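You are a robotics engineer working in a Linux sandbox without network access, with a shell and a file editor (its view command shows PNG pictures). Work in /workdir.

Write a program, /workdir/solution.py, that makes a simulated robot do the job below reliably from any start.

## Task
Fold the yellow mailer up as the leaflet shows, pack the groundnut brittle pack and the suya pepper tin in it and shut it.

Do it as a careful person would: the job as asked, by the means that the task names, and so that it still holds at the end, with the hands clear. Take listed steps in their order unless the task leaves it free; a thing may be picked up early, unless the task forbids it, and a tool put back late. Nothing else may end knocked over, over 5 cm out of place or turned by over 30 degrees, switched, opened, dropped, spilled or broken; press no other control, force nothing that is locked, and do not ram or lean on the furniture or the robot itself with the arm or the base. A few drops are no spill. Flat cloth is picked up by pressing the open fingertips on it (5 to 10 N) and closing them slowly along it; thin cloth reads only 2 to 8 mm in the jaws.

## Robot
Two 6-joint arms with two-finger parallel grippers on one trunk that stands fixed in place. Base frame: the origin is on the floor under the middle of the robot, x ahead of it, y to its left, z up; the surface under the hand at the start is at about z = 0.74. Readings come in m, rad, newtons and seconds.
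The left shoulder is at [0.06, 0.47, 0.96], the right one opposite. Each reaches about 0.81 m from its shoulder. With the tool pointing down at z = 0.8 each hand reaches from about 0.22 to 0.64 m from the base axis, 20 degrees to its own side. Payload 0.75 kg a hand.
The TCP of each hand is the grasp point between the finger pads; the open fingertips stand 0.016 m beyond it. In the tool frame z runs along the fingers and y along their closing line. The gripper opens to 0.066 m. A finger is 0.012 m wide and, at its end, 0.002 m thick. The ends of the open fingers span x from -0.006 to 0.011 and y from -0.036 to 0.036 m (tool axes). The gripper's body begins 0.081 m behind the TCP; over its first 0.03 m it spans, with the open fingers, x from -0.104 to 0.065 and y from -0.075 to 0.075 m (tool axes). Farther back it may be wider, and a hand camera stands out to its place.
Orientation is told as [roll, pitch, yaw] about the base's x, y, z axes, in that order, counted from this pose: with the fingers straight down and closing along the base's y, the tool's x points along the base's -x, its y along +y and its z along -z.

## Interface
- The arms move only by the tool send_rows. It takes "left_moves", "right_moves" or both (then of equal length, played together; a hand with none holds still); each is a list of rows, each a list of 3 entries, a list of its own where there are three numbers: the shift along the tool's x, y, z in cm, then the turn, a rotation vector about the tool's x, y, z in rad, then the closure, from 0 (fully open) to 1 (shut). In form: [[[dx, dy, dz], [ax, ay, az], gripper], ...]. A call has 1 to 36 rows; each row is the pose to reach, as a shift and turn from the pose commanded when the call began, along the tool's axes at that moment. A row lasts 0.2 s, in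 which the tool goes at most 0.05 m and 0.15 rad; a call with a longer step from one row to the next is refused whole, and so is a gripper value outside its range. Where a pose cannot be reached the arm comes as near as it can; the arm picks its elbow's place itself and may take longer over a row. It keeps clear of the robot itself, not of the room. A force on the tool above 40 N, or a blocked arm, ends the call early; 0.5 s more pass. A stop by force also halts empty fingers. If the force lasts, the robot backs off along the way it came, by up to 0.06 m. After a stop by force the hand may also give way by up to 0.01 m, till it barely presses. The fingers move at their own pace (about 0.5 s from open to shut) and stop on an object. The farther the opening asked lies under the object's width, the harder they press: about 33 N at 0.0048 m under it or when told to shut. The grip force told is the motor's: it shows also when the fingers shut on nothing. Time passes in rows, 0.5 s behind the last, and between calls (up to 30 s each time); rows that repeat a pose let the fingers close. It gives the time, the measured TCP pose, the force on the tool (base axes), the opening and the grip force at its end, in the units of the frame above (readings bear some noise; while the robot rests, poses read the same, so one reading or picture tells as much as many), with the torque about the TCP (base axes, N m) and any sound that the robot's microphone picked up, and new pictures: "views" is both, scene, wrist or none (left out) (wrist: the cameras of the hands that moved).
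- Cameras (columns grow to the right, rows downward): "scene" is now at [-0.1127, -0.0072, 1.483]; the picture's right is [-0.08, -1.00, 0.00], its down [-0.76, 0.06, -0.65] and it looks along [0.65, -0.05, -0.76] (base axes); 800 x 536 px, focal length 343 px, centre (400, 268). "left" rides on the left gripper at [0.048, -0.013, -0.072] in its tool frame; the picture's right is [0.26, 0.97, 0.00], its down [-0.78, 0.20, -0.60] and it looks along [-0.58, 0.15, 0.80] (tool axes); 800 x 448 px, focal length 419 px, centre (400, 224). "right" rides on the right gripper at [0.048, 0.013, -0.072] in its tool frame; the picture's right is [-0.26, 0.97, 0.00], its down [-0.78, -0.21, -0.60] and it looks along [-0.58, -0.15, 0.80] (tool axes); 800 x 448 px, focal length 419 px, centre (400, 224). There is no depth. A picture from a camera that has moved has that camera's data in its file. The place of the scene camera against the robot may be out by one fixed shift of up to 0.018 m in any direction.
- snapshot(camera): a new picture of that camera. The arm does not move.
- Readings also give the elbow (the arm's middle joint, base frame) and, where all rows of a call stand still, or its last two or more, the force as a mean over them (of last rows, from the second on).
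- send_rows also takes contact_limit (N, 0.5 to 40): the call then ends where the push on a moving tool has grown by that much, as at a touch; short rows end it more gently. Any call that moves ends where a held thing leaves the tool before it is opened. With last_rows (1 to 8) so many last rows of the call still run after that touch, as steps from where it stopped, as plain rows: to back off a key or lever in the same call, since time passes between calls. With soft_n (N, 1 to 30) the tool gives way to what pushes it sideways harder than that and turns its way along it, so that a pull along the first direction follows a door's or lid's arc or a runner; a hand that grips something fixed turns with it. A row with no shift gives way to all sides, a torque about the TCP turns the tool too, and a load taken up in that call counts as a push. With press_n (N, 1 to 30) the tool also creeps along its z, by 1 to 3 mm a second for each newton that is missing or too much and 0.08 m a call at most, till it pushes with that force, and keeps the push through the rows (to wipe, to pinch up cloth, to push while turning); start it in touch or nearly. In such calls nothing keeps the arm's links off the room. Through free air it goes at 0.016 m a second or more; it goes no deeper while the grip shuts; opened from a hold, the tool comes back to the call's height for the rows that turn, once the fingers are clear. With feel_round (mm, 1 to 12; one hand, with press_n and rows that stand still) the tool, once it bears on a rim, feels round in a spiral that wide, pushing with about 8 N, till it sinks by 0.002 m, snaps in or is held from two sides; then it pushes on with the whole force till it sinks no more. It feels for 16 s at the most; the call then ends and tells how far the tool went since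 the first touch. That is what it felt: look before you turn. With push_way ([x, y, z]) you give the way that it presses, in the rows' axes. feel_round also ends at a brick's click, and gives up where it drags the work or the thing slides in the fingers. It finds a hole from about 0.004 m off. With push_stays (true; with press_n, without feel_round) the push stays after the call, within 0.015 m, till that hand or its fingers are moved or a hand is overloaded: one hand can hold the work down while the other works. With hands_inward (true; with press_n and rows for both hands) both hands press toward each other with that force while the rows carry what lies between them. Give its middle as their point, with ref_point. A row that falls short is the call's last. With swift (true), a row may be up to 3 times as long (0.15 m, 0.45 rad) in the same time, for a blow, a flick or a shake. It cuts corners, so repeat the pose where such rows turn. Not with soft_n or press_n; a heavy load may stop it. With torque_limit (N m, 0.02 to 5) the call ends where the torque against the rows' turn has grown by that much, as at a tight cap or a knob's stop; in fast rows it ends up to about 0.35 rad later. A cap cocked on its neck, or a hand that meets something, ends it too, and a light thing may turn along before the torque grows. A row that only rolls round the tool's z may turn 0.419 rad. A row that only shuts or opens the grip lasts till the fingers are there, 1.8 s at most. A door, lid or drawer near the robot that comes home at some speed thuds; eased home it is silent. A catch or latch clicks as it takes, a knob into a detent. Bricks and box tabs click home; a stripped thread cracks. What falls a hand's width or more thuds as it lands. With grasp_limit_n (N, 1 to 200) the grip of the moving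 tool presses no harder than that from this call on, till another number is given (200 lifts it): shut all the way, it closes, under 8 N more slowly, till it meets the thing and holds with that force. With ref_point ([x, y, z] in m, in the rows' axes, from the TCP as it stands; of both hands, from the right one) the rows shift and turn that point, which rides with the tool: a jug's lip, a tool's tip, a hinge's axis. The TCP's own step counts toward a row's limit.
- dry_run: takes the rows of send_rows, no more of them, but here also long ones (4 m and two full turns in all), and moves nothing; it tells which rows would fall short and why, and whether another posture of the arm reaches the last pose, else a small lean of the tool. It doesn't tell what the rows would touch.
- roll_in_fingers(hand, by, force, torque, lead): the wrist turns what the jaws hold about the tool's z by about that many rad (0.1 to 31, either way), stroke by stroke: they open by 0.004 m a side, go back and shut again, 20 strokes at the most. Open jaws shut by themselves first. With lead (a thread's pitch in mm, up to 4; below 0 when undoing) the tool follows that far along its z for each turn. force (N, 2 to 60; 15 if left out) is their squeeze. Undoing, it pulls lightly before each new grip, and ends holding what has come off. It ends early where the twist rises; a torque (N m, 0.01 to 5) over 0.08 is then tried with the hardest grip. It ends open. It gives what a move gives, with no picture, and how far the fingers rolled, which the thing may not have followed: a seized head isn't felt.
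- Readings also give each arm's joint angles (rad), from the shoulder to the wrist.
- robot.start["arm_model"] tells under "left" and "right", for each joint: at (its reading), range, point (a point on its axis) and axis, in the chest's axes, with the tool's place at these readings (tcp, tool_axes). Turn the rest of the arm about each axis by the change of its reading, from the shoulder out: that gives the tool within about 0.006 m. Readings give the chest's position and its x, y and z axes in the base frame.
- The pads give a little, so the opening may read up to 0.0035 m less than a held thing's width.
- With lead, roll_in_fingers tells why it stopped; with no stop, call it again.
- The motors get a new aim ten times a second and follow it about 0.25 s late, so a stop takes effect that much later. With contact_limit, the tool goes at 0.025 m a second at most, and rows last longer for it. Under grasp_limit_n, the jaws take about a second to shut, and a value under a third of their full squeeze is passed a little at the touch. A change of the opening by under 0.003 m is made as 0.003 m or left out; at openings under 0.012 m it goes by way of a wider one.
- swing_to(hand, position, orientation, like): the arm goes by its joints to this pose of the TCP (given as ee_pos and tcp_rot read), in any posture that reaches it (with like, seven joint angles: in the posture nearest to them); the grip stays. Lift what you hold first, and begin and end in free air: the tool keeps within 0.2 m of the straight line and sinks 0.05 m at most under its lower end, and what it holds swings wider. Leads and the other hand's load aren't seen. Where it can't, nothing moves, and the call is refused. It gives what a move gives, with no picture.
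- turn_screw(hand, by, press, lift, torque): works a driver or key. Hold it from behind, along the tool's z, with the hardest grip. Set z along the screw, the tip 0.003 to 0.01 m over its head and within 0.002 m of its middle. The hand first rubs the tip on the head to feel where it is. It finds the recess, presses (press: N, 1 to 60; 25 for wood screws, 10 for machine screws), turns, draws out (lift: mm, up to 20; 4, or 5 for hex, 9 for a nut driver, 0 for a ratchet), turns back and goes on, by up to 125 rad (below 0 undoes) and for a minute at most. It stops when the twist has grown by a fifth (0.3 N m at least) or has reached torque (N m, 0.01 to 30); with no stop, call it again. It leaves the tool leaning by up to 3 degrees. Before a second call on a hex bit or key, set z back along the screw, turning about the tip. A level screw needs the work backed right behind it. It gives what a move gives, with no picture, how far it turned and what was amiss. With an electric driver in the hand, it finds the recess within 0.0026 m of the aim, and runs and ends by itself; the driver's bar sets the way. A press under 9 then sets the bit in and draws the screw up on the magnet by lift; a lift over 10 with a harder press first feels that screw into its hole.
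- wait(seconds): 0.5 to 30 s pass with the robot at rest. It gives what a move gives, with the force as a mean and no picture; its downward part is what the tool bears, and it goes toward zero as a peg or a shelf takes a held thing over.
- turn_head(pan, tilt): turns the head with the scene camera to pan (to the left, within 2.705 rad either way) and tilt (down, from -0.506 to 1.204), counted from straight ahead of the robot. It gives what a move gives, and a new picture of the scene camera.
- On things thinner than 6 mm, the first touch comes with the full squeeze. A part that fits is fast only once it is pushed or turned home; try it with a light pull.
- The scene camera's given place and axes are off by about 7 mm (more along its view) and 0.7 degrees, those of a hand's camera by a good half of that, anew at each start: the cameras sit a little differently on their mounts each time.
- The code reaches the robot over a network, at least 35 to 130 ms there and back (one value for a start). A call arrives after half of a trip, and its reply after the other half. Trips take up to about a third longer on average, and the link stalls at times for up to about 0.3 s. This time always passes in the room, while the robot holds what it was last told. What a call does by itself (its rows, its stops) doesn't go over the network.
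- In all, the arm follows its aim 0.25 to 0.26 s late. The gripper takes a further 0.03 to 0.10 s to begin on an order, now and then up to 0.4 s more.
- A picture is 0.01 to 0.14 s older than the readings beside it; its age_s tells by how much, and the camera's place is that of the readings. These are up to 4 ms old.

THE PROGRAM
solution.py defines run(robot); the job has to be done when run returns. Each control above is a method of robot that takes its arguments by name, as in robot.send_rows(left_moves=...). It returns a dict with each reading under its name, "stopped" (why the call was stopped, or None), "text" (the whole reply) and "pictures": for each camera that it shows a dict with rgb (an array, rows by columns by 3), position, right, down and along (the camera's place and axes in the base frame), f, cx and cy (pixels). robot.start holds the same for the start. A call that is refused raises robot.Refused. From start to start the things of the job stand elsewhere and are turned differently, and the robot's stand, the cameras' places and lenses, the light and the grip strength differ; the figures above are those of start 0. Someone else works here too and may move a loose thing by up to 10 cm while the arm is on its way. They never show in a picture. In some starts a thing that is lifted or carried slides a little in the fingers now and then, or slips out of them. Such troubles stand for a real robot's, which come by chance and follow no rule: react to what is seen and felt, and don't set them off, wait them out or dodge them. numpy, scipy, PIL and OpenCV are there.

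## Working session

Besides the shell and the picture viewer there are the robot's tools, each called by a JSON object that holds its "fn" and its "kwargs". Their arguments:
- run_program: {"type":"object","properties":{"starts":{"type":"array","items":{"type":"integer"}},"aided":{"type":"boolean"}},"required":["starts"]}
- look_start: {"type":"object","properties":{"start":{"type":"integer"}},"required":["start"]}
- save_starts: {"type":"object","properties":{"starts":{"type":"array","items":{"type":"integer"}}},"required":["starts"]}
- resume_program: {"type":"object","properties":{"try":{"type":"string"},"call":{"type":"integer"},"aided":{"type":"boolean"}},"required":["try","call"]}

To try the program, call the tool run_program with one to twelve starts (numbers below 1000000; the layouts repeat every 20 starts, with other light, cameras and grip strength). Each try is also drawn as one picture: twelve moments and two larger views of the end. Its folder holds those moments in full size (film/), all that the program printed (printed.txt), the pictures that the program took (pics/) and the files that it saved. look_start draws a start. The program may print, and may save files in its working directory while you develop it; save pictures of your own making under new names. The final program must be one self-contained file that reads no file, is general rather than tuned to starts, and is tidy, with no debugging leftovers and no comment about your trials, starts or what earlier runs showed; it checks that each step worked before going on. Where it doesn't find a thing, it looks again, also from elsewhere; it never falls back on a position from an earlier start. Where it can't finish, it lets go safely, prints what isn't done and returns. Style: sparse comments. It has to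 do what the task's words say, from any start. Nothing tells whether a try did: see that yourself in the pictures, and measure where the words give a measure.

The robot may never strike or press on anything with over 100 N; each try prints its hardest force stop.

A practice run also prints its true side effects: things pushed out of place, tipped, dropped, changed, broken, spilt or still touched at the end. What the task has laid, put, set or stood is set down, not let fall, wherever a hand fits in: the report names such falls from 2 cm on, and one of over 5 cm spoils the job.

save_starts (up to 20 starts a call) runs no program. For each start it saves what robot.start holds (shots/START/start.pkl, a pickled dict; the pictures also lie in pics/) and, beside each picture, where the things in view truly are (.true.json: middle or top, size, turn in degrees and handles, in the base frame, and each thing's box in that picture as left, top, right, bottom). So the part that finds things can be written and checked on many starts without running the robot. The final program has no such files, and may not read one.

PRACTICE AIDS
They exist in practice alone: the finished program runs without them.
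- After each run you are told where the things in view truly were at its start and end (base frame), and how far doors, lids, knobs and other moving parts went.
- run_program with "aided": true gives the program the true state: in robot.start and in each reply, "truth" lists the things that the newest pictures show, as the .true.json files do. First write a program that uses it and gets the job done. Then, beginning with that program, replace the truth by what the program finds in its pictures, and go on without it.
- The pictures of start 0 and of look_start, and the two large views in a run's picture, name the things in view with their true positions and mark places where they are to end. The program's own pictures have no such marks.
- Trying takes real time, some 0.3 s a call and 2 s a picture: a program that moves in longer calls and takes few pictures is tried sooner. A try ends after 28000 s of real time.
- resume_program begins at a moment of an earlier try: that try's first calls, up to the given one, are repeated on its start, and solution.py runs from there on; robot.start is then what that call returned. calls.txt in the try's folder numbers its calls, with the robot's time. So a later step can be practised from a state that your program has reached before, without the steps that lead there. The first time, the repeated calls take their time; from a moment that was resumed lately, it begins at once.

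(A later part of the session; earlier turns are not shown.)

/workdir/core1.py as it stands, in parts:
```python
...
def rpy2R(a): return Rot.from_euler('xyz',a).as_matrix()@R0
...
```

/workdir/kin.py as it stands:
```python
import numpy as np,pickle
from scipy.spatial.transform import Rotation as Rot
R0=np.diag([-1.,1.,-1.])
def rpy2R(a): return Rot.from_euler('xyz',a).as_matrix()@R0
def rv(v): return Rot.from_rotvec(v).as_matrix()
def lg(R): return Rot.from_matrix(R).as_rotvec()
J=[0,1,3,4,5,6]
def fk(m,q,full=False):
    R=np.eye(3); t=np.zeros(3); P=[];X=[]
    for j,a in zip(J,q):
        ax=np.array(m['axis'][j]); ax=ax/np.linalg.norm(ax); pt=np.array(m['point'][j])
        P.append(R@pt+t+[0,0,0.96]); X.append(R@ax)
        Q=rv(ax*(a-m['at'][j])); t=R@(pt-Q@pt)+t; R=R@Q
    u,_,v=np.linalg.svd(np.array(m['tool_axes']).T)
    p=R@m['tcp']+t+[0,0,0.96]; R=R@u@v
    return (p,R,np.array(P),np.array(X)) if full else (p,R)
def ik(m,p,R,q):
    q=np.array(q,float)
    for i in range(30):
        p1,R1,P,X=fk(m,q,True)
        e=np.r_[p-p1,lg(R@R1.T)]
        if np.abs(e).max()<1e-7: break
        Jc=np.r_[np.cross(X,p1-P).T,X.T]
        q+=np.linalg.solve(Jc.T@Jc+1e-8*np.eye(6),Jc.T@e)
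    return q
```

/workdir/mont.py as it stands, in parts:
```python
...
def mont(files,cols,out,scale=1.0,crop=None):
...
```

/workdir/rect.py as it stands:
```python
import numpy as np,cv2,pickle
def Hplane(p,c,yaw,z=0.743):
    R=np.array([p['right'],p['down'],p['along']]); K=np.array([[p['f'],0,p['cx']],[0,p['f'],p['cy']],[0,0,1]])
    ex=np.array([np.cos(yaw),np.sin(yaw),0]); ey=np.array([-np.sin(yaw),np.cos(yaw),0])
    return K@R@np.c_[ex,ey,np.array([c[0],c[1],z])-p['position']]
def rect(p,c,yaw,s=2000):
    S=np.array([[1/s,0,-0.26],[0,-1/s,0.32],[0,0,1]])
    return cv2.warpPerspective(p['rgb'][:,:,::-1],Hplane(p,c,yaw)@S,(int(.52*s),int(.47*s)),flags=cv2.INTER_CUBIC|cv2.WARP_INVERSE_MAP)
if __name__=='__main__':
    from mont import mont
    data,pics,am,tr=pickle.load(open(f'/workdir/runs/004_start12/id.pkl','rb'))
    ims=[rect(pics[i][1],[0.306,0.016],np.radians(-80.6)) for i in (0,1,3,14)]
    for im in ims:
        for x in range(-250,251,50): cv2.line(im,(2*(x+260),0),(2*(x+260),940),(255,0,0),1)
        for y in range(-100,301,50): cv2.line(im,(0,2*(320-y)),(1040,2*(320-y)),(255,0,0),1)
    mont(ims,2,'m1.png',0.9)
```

{"fn": "run_program", "kwargs": {"starts": [15,16], "aided": true}}

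```text
start 15: the program ran to its end; ended at 224 s after 135 calls; force stops 0; side effects: none; picture: runs/008_start15/film.png
truly, at the start (base frame, m): yellow mailer middle [0.342, -0.041, 0.741], turned -114.0 degrees; groundnut brittle pack middle [0.462, -0.335, 0.749], turned -27.0 degrees; yellow mailer inside top [0.346, -0.043, 0.743], turned -114.0 degrees; suya pepper tin middle [0.566, 0.099, 0.749], turned -145.0 degrees; yellow mailer front wall middle [0.259, -0.004, 0.741], turned to 0.0 degrees (shut 90.0, open 0.0); yellow mailer left front ear middle [0.31, 0.107, 0.741], turned to -0.0 degrees (shut 90.0, open 0.0); yellow mailer right back ear middle [0.375, -0.189, 0.741], turned to 0.0 degrees (shut 90.0, open 0.0); yellow mailer left outer wall middle [0.396, 0.078, 0.741], turned to -0.0 degrees (shut 90.0, open 0.0); yellow mailer right wall top middle [0.274, -0.193, 0.741], turned to 0.0 degrees (shut 90.0, open 0.0); yellow mailer right inner wall middle [0.259, -0.225, 0.741], turned to 0.0 degrees (shut 90.0, open 0.0); yellow mailer right outer wall middle [0.289, -0.16, 0.741], turned to -0.0 degrees (shut 90.0, open 0.0); yellow mailer right lid wing middle [0.463, -0.217, 0.741], turned to 0.0 degrees (shut 90.0, open 0.0); yellow mailer left wall top middle [0.411, 0.111, 0.741], turned to 0.0 degrees (shut 90.0, open 0.0); yellow mailer right front ear middle [0.21, -0.114, 0.741], turned to -0.0 degrees (shut 90.0, open 0.0); yellow mailer left inner wall middle [0.426, 0.143, 0.741], turned to 0.0 degrees (shut 90.0, open 0.0); yellow mailer back wall middle [0.426, -0.079, 0.741], turned to -0.0 degrees (shut 90.0, open 0.0)
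truly, at the end (base frame, m): yellow mailer middle [0.342, -0.041, 0.741], turned -114.0 degrees; groundnut brittle pack middle [0.462, -0.335, 0.749], turned -27.0 degrees; yellow mailer inside top [0.346, -0.043, 0.743], turned -114.0 degrees; suya pepper tin middle [0.566, 0.099, 0.749], turned -145.0 degrees; yellow mailer right inner wall middle [0.259, -0.225, 0.741], turned to 0.0 degrees (shut 90.0, open 0.0); yellow mailer right back ear middle [0.375, -0.189, 0.741], turned to 0.0 degrees (shut 90.0, open 0.0); yellow mailer right wall top middle [0.274, -0.193, 0.741], turned to 0.0 degrees (shut 90.0, open 0.0); yellow mailer right lid wing middle [0.463, -0.217, 0.741], turned to 0.0 degrees (shut 90.0, open 0.0); yellow mailer right outer wall middle [0.289, -0.16, 0.741], turned to -0.0 degrees (shut 90.0, open 0.0); yellow mailer left inner wall middle [0.426, 0.143, 0.741], turned to 0.0 degrees (shut 90.0, open 0.0); yellow mailer left front ear middle [0.31, 0.107, 0.741], turned to -0.0 degrees (shut 90.0, open 0.0); yellow mailer left wall top middle [0.411, 0.111, 0.741], turned to 0.0 degrees (shut 90.0, open 0.0); yellow mailer right front ear middle [0.21, -0.114, 0.741], turned to -0.0 degrees (shut 90.0, open 0.0); yellow mailer left outer wall middle [0.396, 0.078, 0.741], turned to -0.0 degrees (shut 90.0, open 0.0); yellow mailer back wall middle [0.426, -0.079, 0.741], turned to -0.0 degrees (shut 90.0, open 0.0); yellow mailer lid middle [0.508, -0.116, 0.741], turned to -0.0 degrees (shut 90.0, open 0.0)
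truly, parts that move: yellow mailer front wall turns from 90 (shut) to 0 (open) degrees: 0 at the start, 0 to 0 on the way, 0 at the end; yellow mailer left front ear turns from 90 (shut) to 0 (open) degrees: -0 at the start, -0 to -0 on the way, -0 at the end; yellow mailer right back ear turns from 90 (shut) to 0 (open) degrees: 0 at the start, 0 to 0 on the way, 0 at the end; yellow mailer left outer wall turns from 90 (shut) to 0 (open) degrees: -0 at the start, -0 to -0 on the way, -0 at the end; yellow mailer right wall top turns from 90 (shut) to 0 (open) degrees: 0 at the start, 0 to 0 on the way, 0 at the end; yellow mailer right inner wall turns from 90 (shut) to 0 (open) degrees: 0 at the start, 0 to 0 on the way, 0 at the end; yellow mailer right outer wall turns from 90 (shut) to 0 (open) degrees: -0 at the start, -0 to -0 on the way, -0 at the end; yellow mailer right lid wing turns from 90 (shut) to 0 (open) degrees: 0 at the start, 0 to 0 on the way, 0 at the end

start 16: the program ran to its end; ended at 211 s after 135 calls; force stops 0; side effects: none; picture: runs/008_start16/film.png
truly, at the start (base frame, m): yellow mailer middle [0.309, 0.01, 0.741], turned -66.0 degrees; groundnut brittle pack middle [0.477, -0.31, 0.749], turned 0.0 degrees; yellow mailer inside top [0.312, 0.012, 0.743], turned -66.0 degrees; suya pepper tin middle [0.512, 0.336, 0.749], turned 81.0 degrees; yellow mailer right wall top middle [0.377, -0.142, 0.741], turned to 0.0 degrees (shut 90.0, open 0.0); yellow mailer right inner wall middle [0.391, -0.174, 0.741], turned to 0.0 degrees (shut 90.0, open 0.0); yellow mailer right outer wall middle [0.362, -0.11, 0.741], turned to -0.0 degrees (shut 90.0, open 0.0); yellow mailer right back ear middle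 [0.441, -0.064, 0.741], turned to 0.0 degrees (shut 90.0, open 0.0); yellow mailer right front ear middle [0.276, -0.138, 0.741], turned to -0.0 degrees (shut 90.0, open 0.0); yellow mailer right lid wing middle [0.52, -0.017, 0.741], turned to 0.0 degrees (shut 90.0, open 0.0); yellow mailer back wall middle [0.392, 0.047, 0.741], turned to -0.0 degrees (shut 90.0, open 0.0); yellow mailer front wall middle [0.225, -0.028, 0.741], turned to 0.0 degrees (shut 90.0, open 0.0); yellow mailer left outer wall middle [0.255, 0.129, 0.741], turned to -0.0 degrees (shut 90.0, open 0.0); yellow mailer left wall top middle [0.24, 0.162, 0.741], turned to 0.0 degrees (shut 90.0, open 0.0); yellow mailer left back ear middle [0.341, 0.157, 0.741], turned to 0.0 degrees (shut 90.0, open 0.0); yellow mailer lid middle [0.474, 0.084, 0.741], turned to -0.0 degrees (shut 90.0, open 0.0)
truly, at the end (base frame, m): yellow mailer middle [0.309, 0.01, 0.741], turned -66.0 degrees; groundnut brittle pack middle [0.477, -0.31, 0.749], turned 0.0 degrees; yellow mailer inside top [0.312, 0.012, 0.743], turned -66.0 degrees; suya pepper tin middle [0.512, 0.336, 0.749], turned 81.0 degrees; yellow mailer right inner wall middle [0.391, -0.174, 0.741], turned to 0.0 degrees (shut 90.0, open 0.0); yellow mailer left inner wall middle [0.226, 0.194, 0.741], turned to 0.0 degrees (shut 90.0, open 0.0); yellow mailer left back ear middle [0.341, 0.157, 0.741], turned to 0.0 degrees (shut 90.0, open 0.0); yellow mailer left lid wing middle [0.429, 0.186, 0.741], turned to 0.0 degrees (shut 90.0, open 0.0); yellow mailer left wall top middle [0.24, 0.162, 0.741], turned to 0.0 degrees (shut 90.0, open 0.0); yellow mailer right wall top middle [0.377, -0.142, 0.741], turned to 0.0 degrees (shut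 90.0, open 0.0); yellow mailer right front ear middle [0.276, -0.138, 0.741], turned to -0.0 degrees (shut 90.0, open 0.0); yellow mailer left outer wall middle [0.255, 0.129, 0.741], turned to -0.0 degrees (shut 90.0, open 0.0); yellow mailer right outer wall middle [0.362, -0.11, 0.741], turned to -0.0 degrees (shut 90.0, open 0.0); yellow mailer lid middle [0.474, 0.084, 0.741], turned to -0.0 degrees (shut 90.0, open 0.0); yellow mailer right back ear middle [0.441, -0.064, 0.741], turned to 0.0 degrees (shut 90.0, open 0.0); yellow mailer back wall middle [0.392, 0.047, 0.741], turned to -0.0 degrees (shut 90.0, open 0.0)
truly, parts that move: yellow mailer right wall top turns from 90 (shut) to 0 (open) degrees: 0 at the start, 0 to 0 on the way, 0 at the end; yellow mailer right inner wall turns from 90 (shut) to 0 (open) degrees: 0 at the start, 0 to 0 on the way, 0 at the end; yellow mailer right outer wall turns from 90 (shut) to 0 (open) degrees: -0 at the start, -0 to -0 on the way, -0 at the end; yellow mailer right back ear turns from 90 (shut) to 0 (open) degrees: 0 at the start, 0 to 0 on the way, 0 at the end; yellow mailer right front ear turns from 90 (shut) to 0 (open) degrees: -0 at the start, -0 to -0 on the way, -0 at the end; yellow mailer right lid wing turns from 90 (shut) to 0 (open) degrees: 0 at the start, 0 to 0 on the way, 0 at the end; yellow mailer back wall turns from 90 (shut) to 0 (open) degrees: -0 at the start, -0 to -0 on the way, -0 at the end; yellow mailer front wall turns from 90 (shut) to 0 (open) degrees: 0 at the start, 0 to 0 on the way, 0 at the end
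```

```bash
cd /workdir; grep -c -E "reach|STOP" runs/008*/log.txt; cat > fit4.py <<'E'
from kin import *
import cv2
np.set_printoptions(precision=4,suppress=True,linewidth=200)
img=np.full((4*200,6*300,3),255,np.uint8)
k=0
for s in [15,16]:
    data,pics,am,tr=pickle.load(open(f'/workdir/runs/008_start{s}/id.pkl','rb'))
    for h in ['left','right']:
        m=am[h]; E=[];DR=[];G=[];Q=[];PE=[]
        for tag,hh,r,cmd,qd,dr in data:
            if hh!=h: continue
            q=np.array(r[h+'_joint angles'])[J]; qc=ik(m,*cmd,q)
            p,R,P,X=fk(m,q,True)
            g=[np.cross(X[j],c-P[j])[2] for j,c in ((0,p),(1,P[4]),(2,P[4]),(3,p),(4,p),(5,p))]
            E.append(q-qc); DR.append(dr); G.append(g); Q.append(q); PE.append((p-fk(m,qd)[0])*1000)
        E,DR,G,Q,PE=map(np.array,(E,DR,G,Q,PE))
        print(s,h,'pos err',PE.mean(0).round(1),PE.std(0).round(1),np.abs(PE).max(0).round(1))
        for j in range(6):
            Am=np.c_[DR[:,j],G[:,j],DR[:,j]*np.abs(G[:,j])] if j in(1,2,4) else np.c_[DR[:,j],G[:,j]]
            x=np.linalg.lstsq(Am,E[:,j],rcond=1e-3)[0]
            print('  ',j,x,np.std(E[:,j]-Am@x).round(4))
            for a,e,d in zip(G[:,j] if j not in(0,5) else Q[:,j]/3,E[:,j],DR[:,j]):
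                cv2.circle(img,(int(j*300+150+a*240),int(k*200+(150 if j in(1,2) else 100)-e*3000)),2,(255,0,0) if d>0.9 else (0,0,255) if d<-.9 else (0,200,0),-1)
            cv2.line(img,(j*300,0),(j*300,800),(0,0,0)); cv2.line(img,(0,k*200),(1800,k*200),(0,0,0))
        k+=1
cv2.imwrite('m1.png',cv2.resize(img,None,fx=.75,fy=.75,interpolation=cv2.INTER_AREA))
E
python3 fit4.py
```

```text
runs/008_start15/log.txt:0
runs/008_start16/log.txt:0
15 left pos err [-0.1 -0.1 -0.3] [0.7 0.9 1.8] [2.1 2.6 4.1]
   0 [-0.0025  0.    ] 0.0018
   1 [-0.0035 -0.0416 -0.0239] 0.0026
   2 [ 0.0037 -0.0353 -0.0479] 0.0038
   3 [-0.0026 -0.0377] 0.0041
   4 [-0.0032 -0.0057  0.0013] 0.0038
   5 [-0.003  0.   ] 0.0053
15 right pos err [0.3 0.  0.6] [0.8 0.8 1.9] [2.  1.7 5.1]
   0 [-0.002  0.   ] 0.0021
   1 [-0.0085 -0.0388 -0.0118] 0.0027
   2 [-0.0144 -0.0321  0.033 ] 0.0037
   3 [-0.0038 -0.0532] 0.0055
   4 [-0.0019 -0.0143 -0.0147] 0.0034
   5 [-0.0046 -0.    ] 0.0063
16 left pos err [-0.1 -0.   0.1] [0.8 0.6 1.6] [2.1 1.9 3.8]
   0 [-0.0021  0.    ] 0.0015
   1 [-0.0003 -0.043  -0.0316] 0.0017
   2 [-0.0102 -0.0345  0.0137] 0.0024
   3 [-0.0037 -0.0552] 0.0057
   4 [-0.0041 -0.0263  0.0091] 0.0024
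   5 [-0.0034 -0.    ] 0.0061
16 right pos err [ 0.   0.1 -0.1] [0.8 0.7 1.9] [2.1 1.7 3.8]
   0 [-0.0016  0.    ] 0.0013
   1 [-0.0023 -0.042  -0.0249] 0.0019
   2 [-0.0078 -0.0324  0.0024] 0.0033
   3 [-0.0027 -0.0495] 0.0043
   4 [-0.0033 -0.0047 -0.0016] 0.0037
   5 [-0.0027  0.    ] 0.0046
```

View /workdir/m1.png

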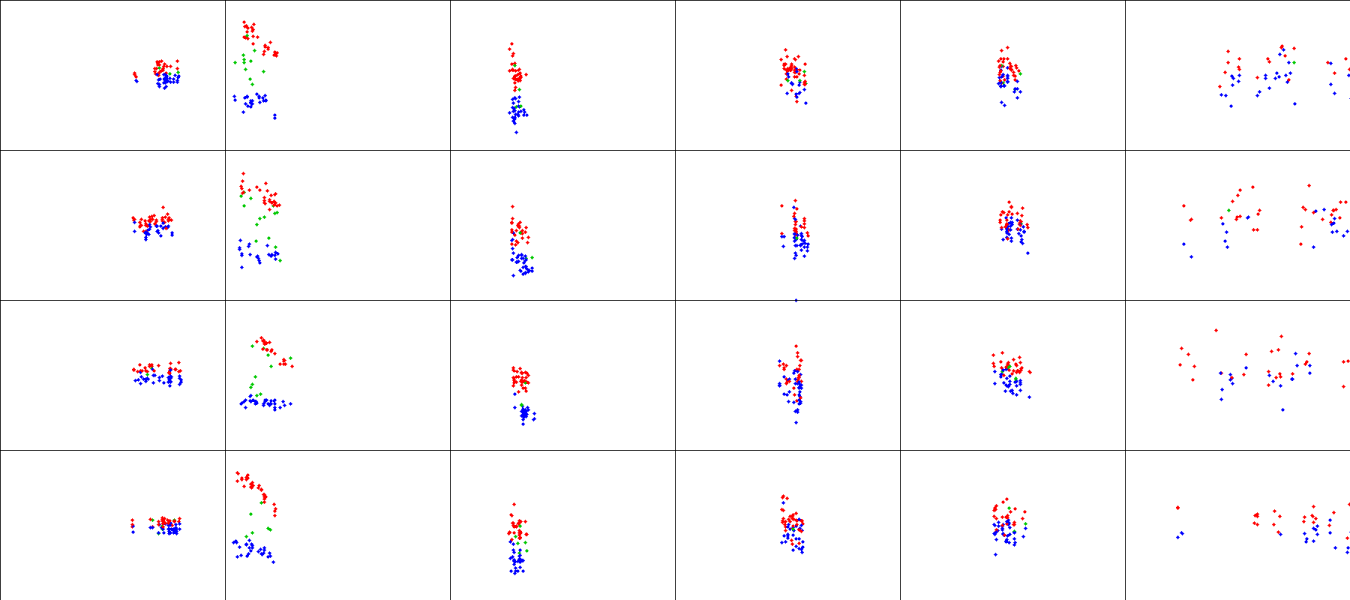

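```bash
cd /workdir
cat > tfit.py <<'E'
from kin import *
import cv2
from scipy.ndimage import map_coordinates
from rect import Hplane
HALF=np.array([(0,-114.5),(7,-117),(10,-123.5),(95,-123.5),(95,-122),(122,-121.5),(147.5,-108),(147.5,-66),(144,-62),(144,-60.5),(163.3,-60.5),(163.3,-57.5),(233,-53),(233,-41),(236,-39),(236,-22),(233,-20),
(233,20),(236,22),(236,39),(233,41),(233,53),(163.3,57.5),(163.3,60.5),(144,60.5),(144,62),(147.5,66),(147.5,108),(122,121.5),(95,122),(95,124),(100,127),(112,134),(124,146),(134,161),(142,176),(142,212),(87,231),(87,238.5),(82,238.5),(80,280),(78,288),(73,294),(63,297.5),(0,297.5)],float)
SLOT=np.array([(88.5,19),(88.5,44),(93,44),(93,19)],float)
def samples(half=HALF,slot=SLOT,step=3.):
    P=[];N=[];I=[]
    segs=[(half[i],half[i+1],i) for i in range(len(half)-1)]
    for sy in (1,-1):
        q=slot*[1,sy]; q=q[::sy]
        segs+=[(q[i],q[(i+1)%4],100+(i if sy==1 else (2-i)%4)) for i in range(4)]
    for a,b,i in segs:
        L=np.linalg.norm(b-a)
        if L<4: continue
        t=(b-a)/L; n=max(1,int((L-3)/step))
        for f in (np.arange(n)+.5)/n:
            p=a+t*(1.5+f*(L-3))
            for sx in (1,-1): P.append(p*[sx,1]); N.append(np.array([t[1],-t[0]])*[sx,1]); I.append((i,f))
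    return np.array(P)/1000,np.array(N),np.array(I)
def yel(rgb):
    f=cv2.GaussianBlur(rgb.astype(np.float32),(0,0),0.7); return f[...,1]-f[...,2],f.max(2)
def cam(p):
    u,_,v=np.linalg.svd(np.array([p['right'],p['down'],p['along']])); return u@v,np.array(p['position'],float)
def proj(p,R,t,X):
    c=(X-t)@R.T; return c[:,:2]/np.maximum(c[:,2:],1e-3)*p['f']+[p['cx']-.5,p['cy']-.5],c[:,2]
def fit(p,c,yaw,P,N,z=0.743,ws=(45,35,25,18,12,8,5,4,3,3),init=None):
    Y,V=yel(p['rgb']); R,t=init or cam(p); H,W=Y.shape
    B=rv([0,0,yaw]); X=np.c_[P,np.zeros(len(P))]@B.T+[c[0],c[1],z]; Nw=np.c_[N,np.zeros(len(P))]@B.T; Tw=np.cross([0,0,1],Nw)
    lev=np.percentile(Y,92); dark=cv2.dilate(cv2.morphologyEx((V<0.45*lev+10).astype(np.uint8),cv2.MORPH_OPEN,np.ones((9,9))),np.ones((9,9)))
    R00,t00=R.copy(),t.copy()
    for w in ws:
        u,d=proj(p,R,t,X); tt=proj(p,R,t,X+Tw*1e-3)[0]-u; n=np.c_[tt[:,1],-tt[:,0]]; n/=np.linalg.norm(n,axis=1)[:,None]+1e-9
        sc=((proj(p,R,t,X+Nw*1e-3)[0]-u)*n).sum(1); n*=np.sign(sc)[:,None]; sc=np.abs(sc)
        ok=(d>0.03)&(u[:,0]>4)&(u[:,0]<W-5)&(u[:,1]>4)&(u[:,1]<H-5)
        if w>8: ok&=np.abs(P[:,0])>0.094*(np.abs(P[:,1])<.05)
        s=np.arange(-w-1,w+1.1,.5); S=u[:,None]+n[:,None]*s[None,:,None]
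        pr=map_coordinates(Y,[S[...,1],S[...,0]],order=1,mode='nearest'); dk=map_coordinates(dark,[S[...,1],S[...,0]],order=0,mode='nearest')
        g=(pr[:,:-4]-pr[:,4:])*(1-dk[:,2:-2]); s2=s[2:-2]
        k=np.argmax(np.minimum(g,lev*(.3 if w>8 else 9))*(1-0.3*np.abs(s2)/w),1); ii=np.arange(len(u)); k=np.clip(k,1,len(s2)-2)
        a,b,cc=g[ii,k-1],g[ii,k],g[ii,k+1]; off=s2[k]+.5*np.clip(.5*(a-cc)/np.minimum(a-2*b+cc,-1e-6),-1,1)
        ok&=b>0.15*lev
        tgt=u+n*off[:,None]
        for it in range(3):
            r=((tgt-proj(p,R,t,X)[0])*n).sum(1)[ok]; u0=proj(p,R,t,X)[0]
            Jc=np.array([((proj(p,R@rv(-e[3:]),t+e[:3],X)[0]-u0)*n).sum(1)[ok]/1e-5 for e in np.eye(6)*1e-5]).T
            wt=1/(1+(r/max(.6,w/4))**2)**2; pri=np.r_[[1/.01]*3,[1/.05]*3]**2*(w*w/4 if w>8 else 0.1)
            Hs=Jc.T@(Jc*wt[:,None]); dx=np.linalg.solve(Hs+np.diag(pri),Jc.T@(wt*r)-pri*np.r_[t-t00,lg(R.T@R00)])
            t=t+dx[:3]; R=R@rv(-dx[3:])
    r=((tgt-proj(p,R,t,X)[0])*n).sum(1)
    face=((t-X)*Nw).sum(1)/(t[2]-z)
    return dict(R=R,t=t,ok=ok,r=r,sc=sc,face=face,H=Hs,u=proj(p,R,t,X)[0],tgt=tgt,n=n,X=X)
def pose(tr):
    T={t['name']:t for t in tr}; m=T['yellow mailer']
    Aa=[];Bb=[]
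    for k,v in {'':(0,0),' right inner wall':(202.1,0),' left inner wall':(-202.1,0),' right wall top':(167,0),' left wall top':(-167,0),' right outer wall':(130.9,0),' left outer wall':(-130.9,0),' back wall':(0,91.9),' right back ear':(121.2,90.2),' left back ear':(-121.2,90.2),' right front ear':(121.3,-90.2),' left front ear':(-121.3,-90.2),' left lid wing':(-111,182),' right lid wing':(111,182),' lid':(0,181.3)}.items():
        if 'yellow mailer'+k in T: Aa.append(complex(*v)/1000); Bb.append(complex(*T['yellow mailer'+k]['centre'][:2]))
    Aa=np.array(Aa);Bb=np.array(Bb); y=np.angle(((Bb-Bb.mean())*np.conj(Aa-Aa.mean())).sum()); c=Bb.mean()-Aa.mean()*np.exp(1j*y)
    return np.array([c.real,c.imag]),y
def load():
    out=[]
    for s,f in ((15,'008'),(16,'008'),(12,'004'),(17,'004')):
        data,pics,am,tr=pickle.load(open(f'runs/{f}_start{s}/id.pkl','rb')); c,y=pose(tr)
        for h,p,i in pics:
            if h=='scene': continue
            r=data[i][2] if f=='008' else i[1]
            out.append(dict(s=s,h=h,p=p,c=c,y=y,r=r,am=am[h],dir=data[i][5] if f=='008' else np.zeros(6)))
    return out
if __name__=='__main__':
    from mont import mont
    L=load(); P,N,I=samples(); ims=[]
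    for e in L:
        f=fit(e['p'],e['c'],e['y'],P,N); e['f']=f
        good=f['ok']&(np.abs(f['r'])<1.5); e['q']=good.sum()/max(1,f['ok'].sum())
        im=e['p']['rgb'][:,:,::-1].copy()
        for u,g in zip(f['u'],good): 
            if np.abs(u).max()<2000: cv2.circle(im,(int(u[0]),int(u[1])),2,(255,0,0) if g else (0,0,255),-1)
        cv2.putText(im,'%d %.2f'%(good.sum(),e['q']),(5,430),0,1.2,(255,255,255),2); ims.append(im)
    print(np.round([e['q'] for e in L],2))
    mont(ims[:36:3],4,'m1.png',0.45)
E
python3 tfit.py
```

```text
[0.79 0.82 0.85 0.79 0.85 0.9  0.93 0.8  0.86 0.78 0.87 0.93 0.9  0.94
 0.9  0.97 0.85 0.87 0.85 0.85 0.89 0.87 0.93 0.83 0.76 1.   0.84 0.91
 0.87 0.81 0.78 0.88 0.88 0.9  0.88 0.86 0.78 0.95 0.83 0.72 0.95 0.78
 0.96 0.96 0.9  0.86 0.86 0.97 0.67 0.72 0.88 0.9  0.8  0.88 0.88 0.97
 0.84 0.84 0.84 0.84 0.84 0.88 0.87 0.85 0.9  0.9  0.69 0.71 0.82 0.93
 0.79 0.87 0.74 0.8  0.82 0.78 0.76 0.86 0.8  0.81 0.81 0.9  0.9  0.93
 0.86 0.84 0.76 0.86 0.98 0.92 0.84 0.77 0.83 0.89 0.84 0.83 0.88 0.83
 0.84 0.82 0.9  0.89 0.94 0.95 0.82 0.79 0.95 0.84 0.9  0.77 0.8  0.85
 0.86 0.77]
```

View /workdir/m1.png

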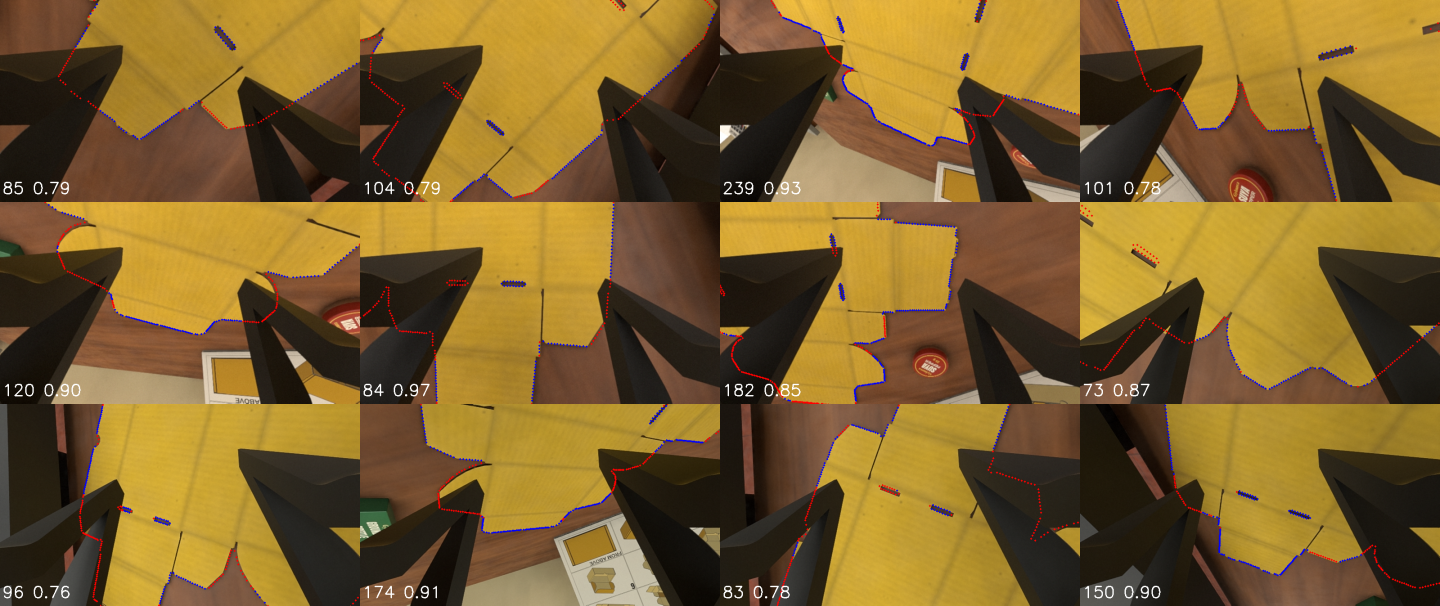

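```bash
cd /workdir; cat > tref.py <<'E'
from tfit import *
import tfit
np.set_printoptions(precision=1,suppress=True,linewidth=200)
L=load(); half=HALF.copy(); slot=SLOT.copy()
for it in range(5):
    P,N,I=samples(half,slot); rows=[]
    for e in L:
        f=fit(e['p'],e['c'],e['y'],P,N,**({} if it==0 else dict(ws=(8,5,4,3),init=(e['f']['R'],e['f']['t'])))); e['f']=f
        k=f['ok']; rows.append(np.c_[I[k],(f['r']/f['sc'])[k],f['face'][k],f['sc'][k],N[k,0]*np.sign(P[k,0]),N[k,1]*np.where(I[k,0]>=100,np.sign(P[k,1]),1)])
    M=np.vstack(rows); nv=len(half)+4
    Am=np.zeros((len(M),2*nv+2))
    for r,(i,f,o,fa,sc,nx,ny) in enumerate(M):
        i=int(i)
        if i<100: Am[r,2*i:2*i+4]=[(1-f)*nx,(1-f)*ny,f*nx,f*ny]
        else:
            for j in (i-100,(i-99)%4): Am[r,2*(len(half)+j):2*(len(half)+j)+2]=[nx/2,ny/2]
        Am[r,-2]=max(fa,0); Am[r,-1]=max(-fa,0)
    w=M[:,4]**2/(1+(M[:,2]/1.2)**2)**2
    x=np.linalg.solve(Am.T@(Am*w[:,None])+np.eye(2*nv+2)*8,Am.T@(w*M[:,2]))
    half+=x[:2*len(half)].reshape(-1,2); slot+=x[2*len(half):-2].reshape(-1,2); half[[0,-1],0]=0
    print(it,x[-2:]*10,np.median(np.abs(M[:,2]*M[:,4]))*10)
print(half.tolist().__repr__()[:0],half.round(1).tolist(),slot.round(1).tolist())
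pickle.dump((half,slot,[(e['f']['R'],e['f']['t']) for e in L]),open('tmpl.pkl','wb'))
s=3500; acc=np.zeros((int(.44*s),int(.25*s),3)); wt=acc[...,0].copy()
for e in L:
    p=dict(e['p']); p['right'],p['down'],p['along']=e['f']['R']; p['position']=e['f']['t']; p['cx']-=.5; p['cy']-=.5
    Y,V=yel(p['rgb']); lev=np.percentile(Y,92)
    m=1-cv2.dilate(cv2.morphologyEx((V<0.45*lev+10).astype(np.uint8),cv2.MORPH_OPEN,np.ones((9,9))),np.ones((9,9)))
    for sx in (1,-1):
        S=np.array([[sx/s,0,0],[0,-1/s,0.305],[0,0,1]]); Hh=Hplane(p,e['c'],e['y'])@S
        gx,gy=np.meshgrid(np.arange(wt.shape[1]),np.arange(wt.shape[0])); d=Hh[2,0]*gx+Hh[2,1]*gy+Hh[2,2]
        w=cv2.warpPerspective(m.astype(np.float32),Hh,wt.shape[::-1],flags=cv2.WARP_INVERSE_MAP|1)*(d>0.05)/np.maximum(d,.1)**4
        acc+=cv2.warpPerspective(p['rgb'][:,:,::-1],Hh,wt.shape[::-1],flags=cv2.WARP_INVERSE_MAP|1)*w[...,None]; wt+=w
im=(acc/(wt[...,None]+1e-9)).astype(np.uint8)
for q in list(half)+list(slot): cv2.circle(im,(int(q[0]*s/1000),int((305-q[1])*s/1000)),2,(255,0,0),-1)
for x in (86.9,95,98.2,163.3,170.1): cv2.line(im,(int(x*3.5),1000),(int(x*3.5),1130),(0,0,255)); 
for x in (86.9,95): cv2.line(im,(int(x*3.5),450),(int(x*3.5),480),(0,0,255)); cv2.line(im,(int(x*3.5),750),(int(x*3.5),780),(0,0,255))
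for y in (-59,59,123.9,238.5): cv2.line(im,(0,int((305-y)*3.5)),(60,int((305-y)*3.5)),(0,0,255))
cv2.imwrite('m1.png',cv2.rotate(im,cv2.ROTATE_90_CLOCKWISE))
E
python3 tref.py
```

```text
0 [1.  0.3] 3.7018619274263207
1 [0.7 0.3] 2.6151230106952976
2 [0.9 0.3] 2.032610958951977
3 [0.8 0.3] 1.6389286240280099
4 [0.8 0.3] 1.4251284250660812
 [[0.0, -112.5], [8.1, -114.8], [10.5, -123.4], [95.0, -123.6], [95.0, -121.6], [123.5, -119.8], [148.8, -106.0], [149.0, -65.8], [144.2, -61.8], [144.0, -60.4], [163.3, -60.5], [163.2, -56.5], [232.5, -53.5], [232.7, -41.0], [235.8, -39.0], [235.8, -22.0], [232.5, -20.0], [232.5, 20.0], [235.8, 22.0], [235.8, 39.0], [232.5, 41.0], [232.4, 53.6], [163.3, 56.8], [163.3, 60.8], [144.0, 60.8], [143.9, 62.1], [148.7, 66.1], [148.8, 106.2], [123.8, 120.1], [94.9, 122.0], [92.7, 127.3], [98.5, 128.9], [110.8, 135.8], [122.8, 147.4], [133.4, 161.1], [142.0, 175.0], [142.1, 212.1], [87.3, 231.5], [87.1, 238.4], [82.0, 238.4], [81.9, 280.0], [77.5, 287.7], [72.5, 293.2], [62.8, 296.8], [0.0, 296.8]] [[88.6, 18.8], [88.6, 43.4], [93.0, 43.4], [93.0, 18.8]]
```

View /workdir/m1.png

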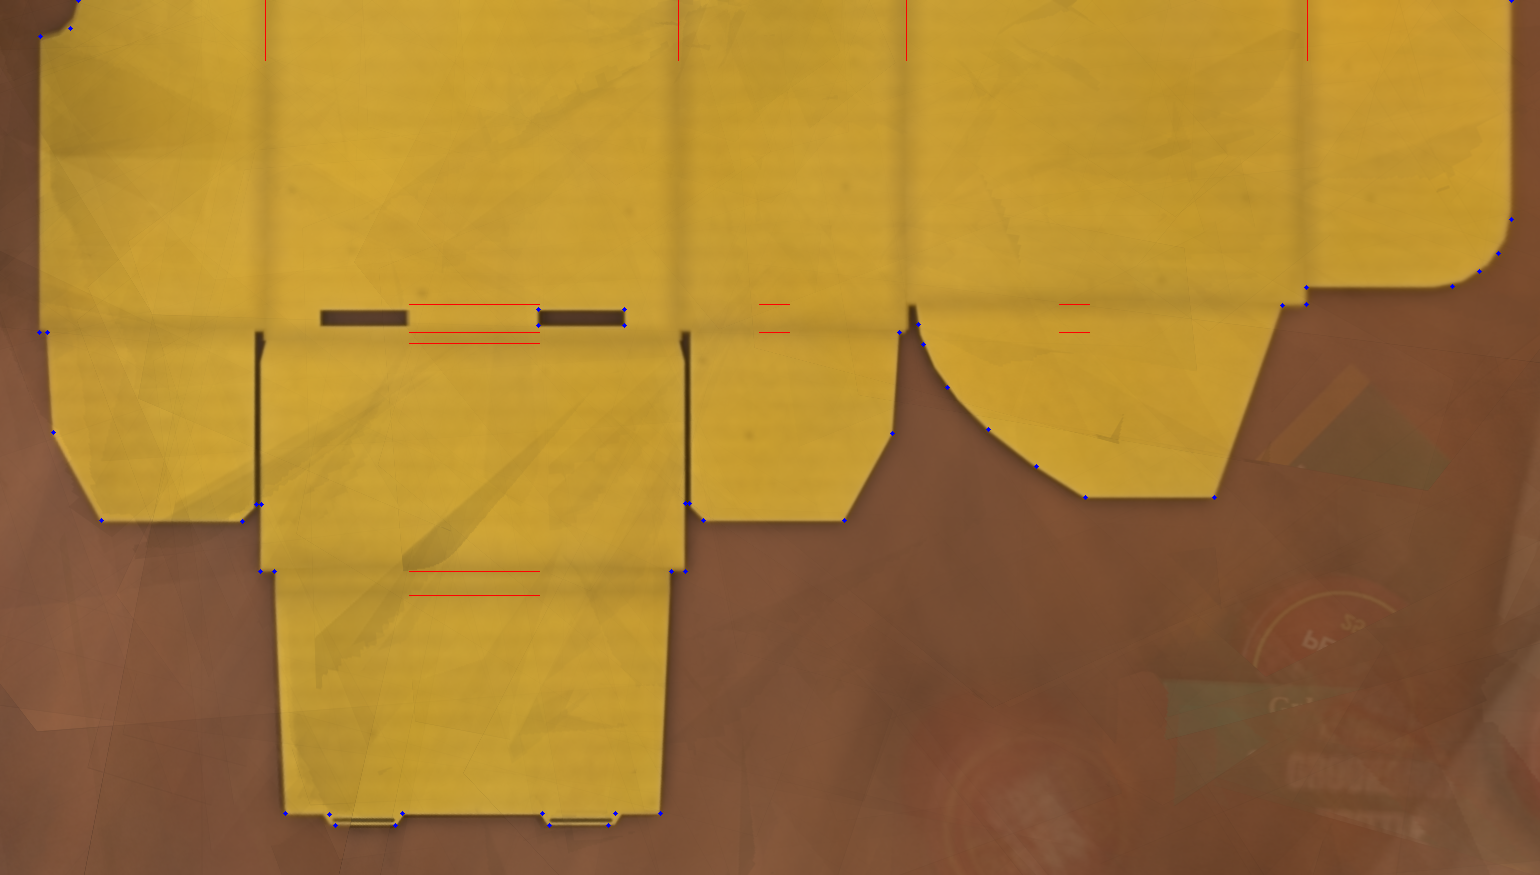

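```bash
cd /workdir
cat > cal1.py <<'E'
from tfit import *
from scipy.optimize import least_squares
np.set_printoptions(precision=2,suppress=True,linewidth=200)
L=load(); half,slot,PO=pickle.load(open('tmpl.pkl','rb')); P,N,I=samples(half,slot)
K=[]
for e,po in zip(L,PO):
    f=fit(e['p'],e['c'],e['y'],P,N,ws=(3,3),init=po); g=f['ok']&(np.abs(f['r'])<.6)
    C=np.linalg.inv(f['H']+1e-3*np.eye(6))*.3**2; sd=np.sqrt(np.diag(C))
    if g.sum()<0.85*f['ok'].sum() or sd[:3].max()>0.0015: continue
    h=e['h']; q=ik(e['am'],np.array(e['r'][h+'_ee_pos']),rpy2R(e['r'][h+'_tcp_rot']),np.array(e['r'][h+'_joint angles'])[J])
    p,R,PP,X=fk(e['am'],q,True); Rc,tc=cam(e['p'])
    com=p+R@[-.015,0,-.125]
    lv=lambda j,c:np.cross(X[j],c-PP[j])[2]
    K.append(dict(s=e['s'],h=h,q=q,am=e['am'],R=f['R'],t=f['t'],W=np.linalg.cholesky(np.linalg.inv(C+np.diag([3e-4]*3+[1e-3]*3)**2)).T,mR=Rc@R,mt=R.T@(tc-p),dir=e['dir'],g=np.array([0,lv(1,PP[4]),lv(2,PP[4]),lv(3,com),lv(4,com),lv(5,com)]),Rc=Rc,tc=tc,p=p,Rt=R))
print(len(K),len(L)); pickle.dump(K,open('K.pkl','wb'))
for s in (15,16):
  for h in ('left','right'):
    k=[e for e in K if e['s']==s and e['h']==h]
    E=[]
    for e in k:
        Rt=e['R'].T@e['mR']; pt=e['t']-Rt@e['mt']+Rt@[0,0,.016]
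        E.append(np.r_[(pt-e['p']-e['Rt']@[0,0,.016])*1000,lg(Rt@e['Rt'].T)*57.3,lg(e['Rt'].T@Rt)*57.3,e['q']*57.3])
    E=np.array(E); print(s,h,len(k),E.mean(0)[:9],E.std(0)[:9])
    if s==15 and h=='left': print(E.round(1))
E
python3 cal1.py
```

```text
110 114
15 left 19 [-0.13 -0.85  1.28  0.26 -0.73 -1.52 -0.08 -0.06  1.73] [0.72 1.22 1.13 0.17 0.37 0.22 0.26 0.15 0.13]
[[  0.5  -0.8   2.2   0.3  -0.6  -1.8   0.4  -0.    1.8  51.7  34.7  84.9  -1.7  52.7 150.2]
 [ -0.3  -1.1   2.    0.3  -0.9  -1.4  -0.4  -0.1   1.7  45.   26.5  97.7  41.7  38.3  30.2]
 [  0.   -1.2   1.4   0.3  -0.9  -1.4  -0.2  -0.1   1.7  49.6  29.5  94.7  34.4  33.4  39.4]
 [ -0.2   0.1   1.5   0.3  -1.1  -1.7   0.4   0.1   2.   62.1  33.1  84.6   1.9  39.5 155.8]
 [ -1.5  -2.    2.8   0.4  -0.1  -1.8  -0.2   0.2   1.8  47.    8.9 115.7  -0.   53.7  -9.1]
 [ -1.   -1.5   1.7   0.1   0.   -2.    0.1  -0.    2.   43.9  11.3 118.8  -4.3  46.1  -6.5]
 [ -0.7  -1.8   0.3   0.4  -1.1  -1.4  -0.3   0.    1.8  49.9  20.4 107.5  39.4  28.3 -17.1]
 [  0.3  -1.6   2.4   0.4  -0.5  -1.7  -0.2  -0.1   1.8  49.6  39.8  78.4  11.5  42.3  89. ]
 [  0.   -1.6   2.6   0.4  -0.5  -1.7  -0.1  -0.1   1.8  50.3  38.5  80.3   7.6  41.7  92.9]
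 [ -0.4  -1.1   1.8   0.5  -0.9  -1.4  -0.2  -0.1   1.7  43.8  38.3  88.   40.2  28.3  42.5]
 [ -0.5  -2.2   0.8   0.3  -0.8  -1.6  -0.3  -0.1   1.7  51.2  41.4  72.4  15.6  53.   18.6]
 [ -0.7  -1.8   0.5   0.3  -0.7  -1.5  -0.2  -0.1   1.7  55.4  38.4  73.6   9.1  49.4  26.6]
 [ -0.8  -1.7   0.8   0.5  -0.6  -1.5  -0.2  -0.1   1.7  58.4  53.   47.9  -5.7  61.   36.3]
 [  1.5   1.1  -1.3  -0.1  -0.8  -1.3  -0.1  -0.2   1.5  48.9  43.   72.   43.5  53.7 107.8]
 [  1.2   0.9  -1.   -0.1  -0.9  -1.3  -0.1  -0.3   1.5  48.3  40.3  78.3  45.1  50.1 103.5]
 [  0.7  -0.7   1.4   0.3  -0.9  -1.3  -0.2  -0.3   1.6  45.   23.3 111.3  54.   35.4  54.4]
 [ -0.2   2.    0.5  -0.1  -1.3  -1.1   0.3   0.1   1.7  21.1  24.4 104.8  50.3  53.9 109.6]
 [  0.1   1.1   1.2   0.4  -1.1  -1.3   0.4  -0.3   1.7  23.4  22.4 104.1  48.4  50.1 114.6]
 [ -0.5  -2.1   2.7   0.2  -0.   -1.7  -0.3   0.3   1.7  42.4  28.   84.4   7.2  72.4   2.1]]
15 right 19 [ 0.16 -0.47  2.3  -0.56 -0.38  2.18  0.67 -0.18 -2.15] [1.55 1.5  0.65 0.43 0.54 0.21 0.36 0.64 0.22]
16 left 18 [-0.06 -1.24 -0.98 -0.38  1.56  2.87  0.01  0.13 -3.36] [2.64 3.6  2.82 0.67 0.52 0.31 0.34 0.35 0.24]
16 right 19 [ 5.03  1.41 -8.27  0.74  0.49 -0.69 -0.21  0.51  0.78] [2.1  2.53 1.87 0.25 0.35 0.32 0.38 0.67 0.22]
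```

```bash
cd /workdir; cat > cal2.py <<'E'
from kin import *
from scipy.optimize import least_squares
np.set_printoptions(precision=2,suppress=True,linewidth=200)
K=pickle.load(open('K.pkl','rb')); G=sorted({(e['s'],e['h']) for e in K})
def pred(e,a,sh):
    dq=a[:6]+sh[:6]*e['g']+sh[6:12]*np.tanh(e['g']/0.01)+sh[12:18]*e['dir']
    p,R=fk(e['am'],e['q']+dq)
    p=p+a[12:15]
    return (R@rv(a[9:12])@e['mR'].T).T,p+R@(e['mt']+a[6:9]),p,R
def res(x,mask,raw=False):
    sh=x[:18]*mask; out=[]; rr=[]
    for e in K:
        a=x[18+15*G.index((e['s'],e['h'])):][:15]
        Rc,t,p,R=pred(e,a,sh); d=np.r_[e['t']-t,lg(e['R'].T@Rc)]
        out.append(e['W']@d); rr.append(np.r_[(d[:3]+np.cross(d[3:],p-t))*1000,d[3:]*57.3])
    if raw: return np.array(rr)
    return np.r_[np.concatenate(out),x[:18]/.1,x[18:]/np.tile([.02]*5+[.05]+[.003]*3+[.007]*3+[.0005]*3,len(G))]
for name,mask in (('none',np.zeros(18)),('all',np.ones(18))):
    f=least_squares(res,np.zeros(18+15*len(G)),args=(mask,),loss='soft_l1',x_scale=.01,max_nfev=8)
    print(name,f.cost,np.median(np.abs(res(f.x,mask,True)),0)*1.48)
    print(f.x[:18].reshape(3,6)*1000)
for i,g in enumerate(G): a=f.x[18+15*i:][:15]; print(g,a[:6]*57.3,a[6:9]*1000,a[9:12]*57.3,a[12:]*1000)
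E
time python3 cal2.py
```

```text
none 2673.325955506323 [0.85 1.52 0.72 0.34 0.32 0.22]
[[0. 0. 0. 0. 0. 0.]
 [0. 0. 0. 0. 0. 0.]
 [0. 0. 0. 0. 0. 0.]]
all 2964.142335341338 [0.9  1.11 1.05 0.32 0.37 0.38]
[[ 0.   -1.25 -0.2   0.09  0.1  -0.02]
 [ 0.   -0.62  0.97  2.42  0.15 -1.95]
 [-0.1  -0.03 -0.11 -0.82 -0.25  0.88]]
(12, 'left') [-0.06 -0.2  -0.28  0.04 -0.43  0.22] [ 2.49 -5.92  3.  ] [ 0.18 -0.23 -0.21] [-5.49 -3.78 -2.08]
(12, 'right') [-0.15 -0.05 -0.04  0.41 -0.04  0.18] [-2.41  3.67  0.42] [-0.13 -0.02  0.17] [ 1.35 -0.67 -0.03]
(15, 'left') [ 0.32  0.02 -0.   -0.51 -0.02 -0.54] [-0.1  -0.58 -2.02] [-0.03  0.02  0.54] [ 1.06 -0.66  0.31]
(15, 'right') [ 0.5   0.03  0.06 -0.52  0.45 -0.62] [ 0.58  0.86 -2.63] [ 0.24 -0.05 -0.62] [ 4.2  -0.78  1.17]
(16, 'left') [-0.55  0.2   0.17  0.7   0.11  0.82] [ 5.78 -1.01  1.64] [ 0.11  0.06 -0.82] [ 0.36 -0.98  1.66]
(16, 'right') [-0.15 -0.07 -0.04  0.59 -0.04  0.14] [-3.26  2.04  4.89] [-0.01  0.27  0.13] [ 1.28 -1.1   0.08]
(17, 'left') [ 0.18  0.06  0.04 -0.31  0.07 -0.31] [-9.32 -0.33  1.88] [-0.09  0.01  0.31] [ 1.99 -1.73  0.54]
(17, 'right') [-0.3   0.04  0.04  0.58 -0.04  0.41] [-4.55 -4.13  1.89] [-0.08  0.09  0.42] [-0.09  0.91  0.12]
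real	0m52.882s
user	0m54.490s
sys	0m0.046s
```

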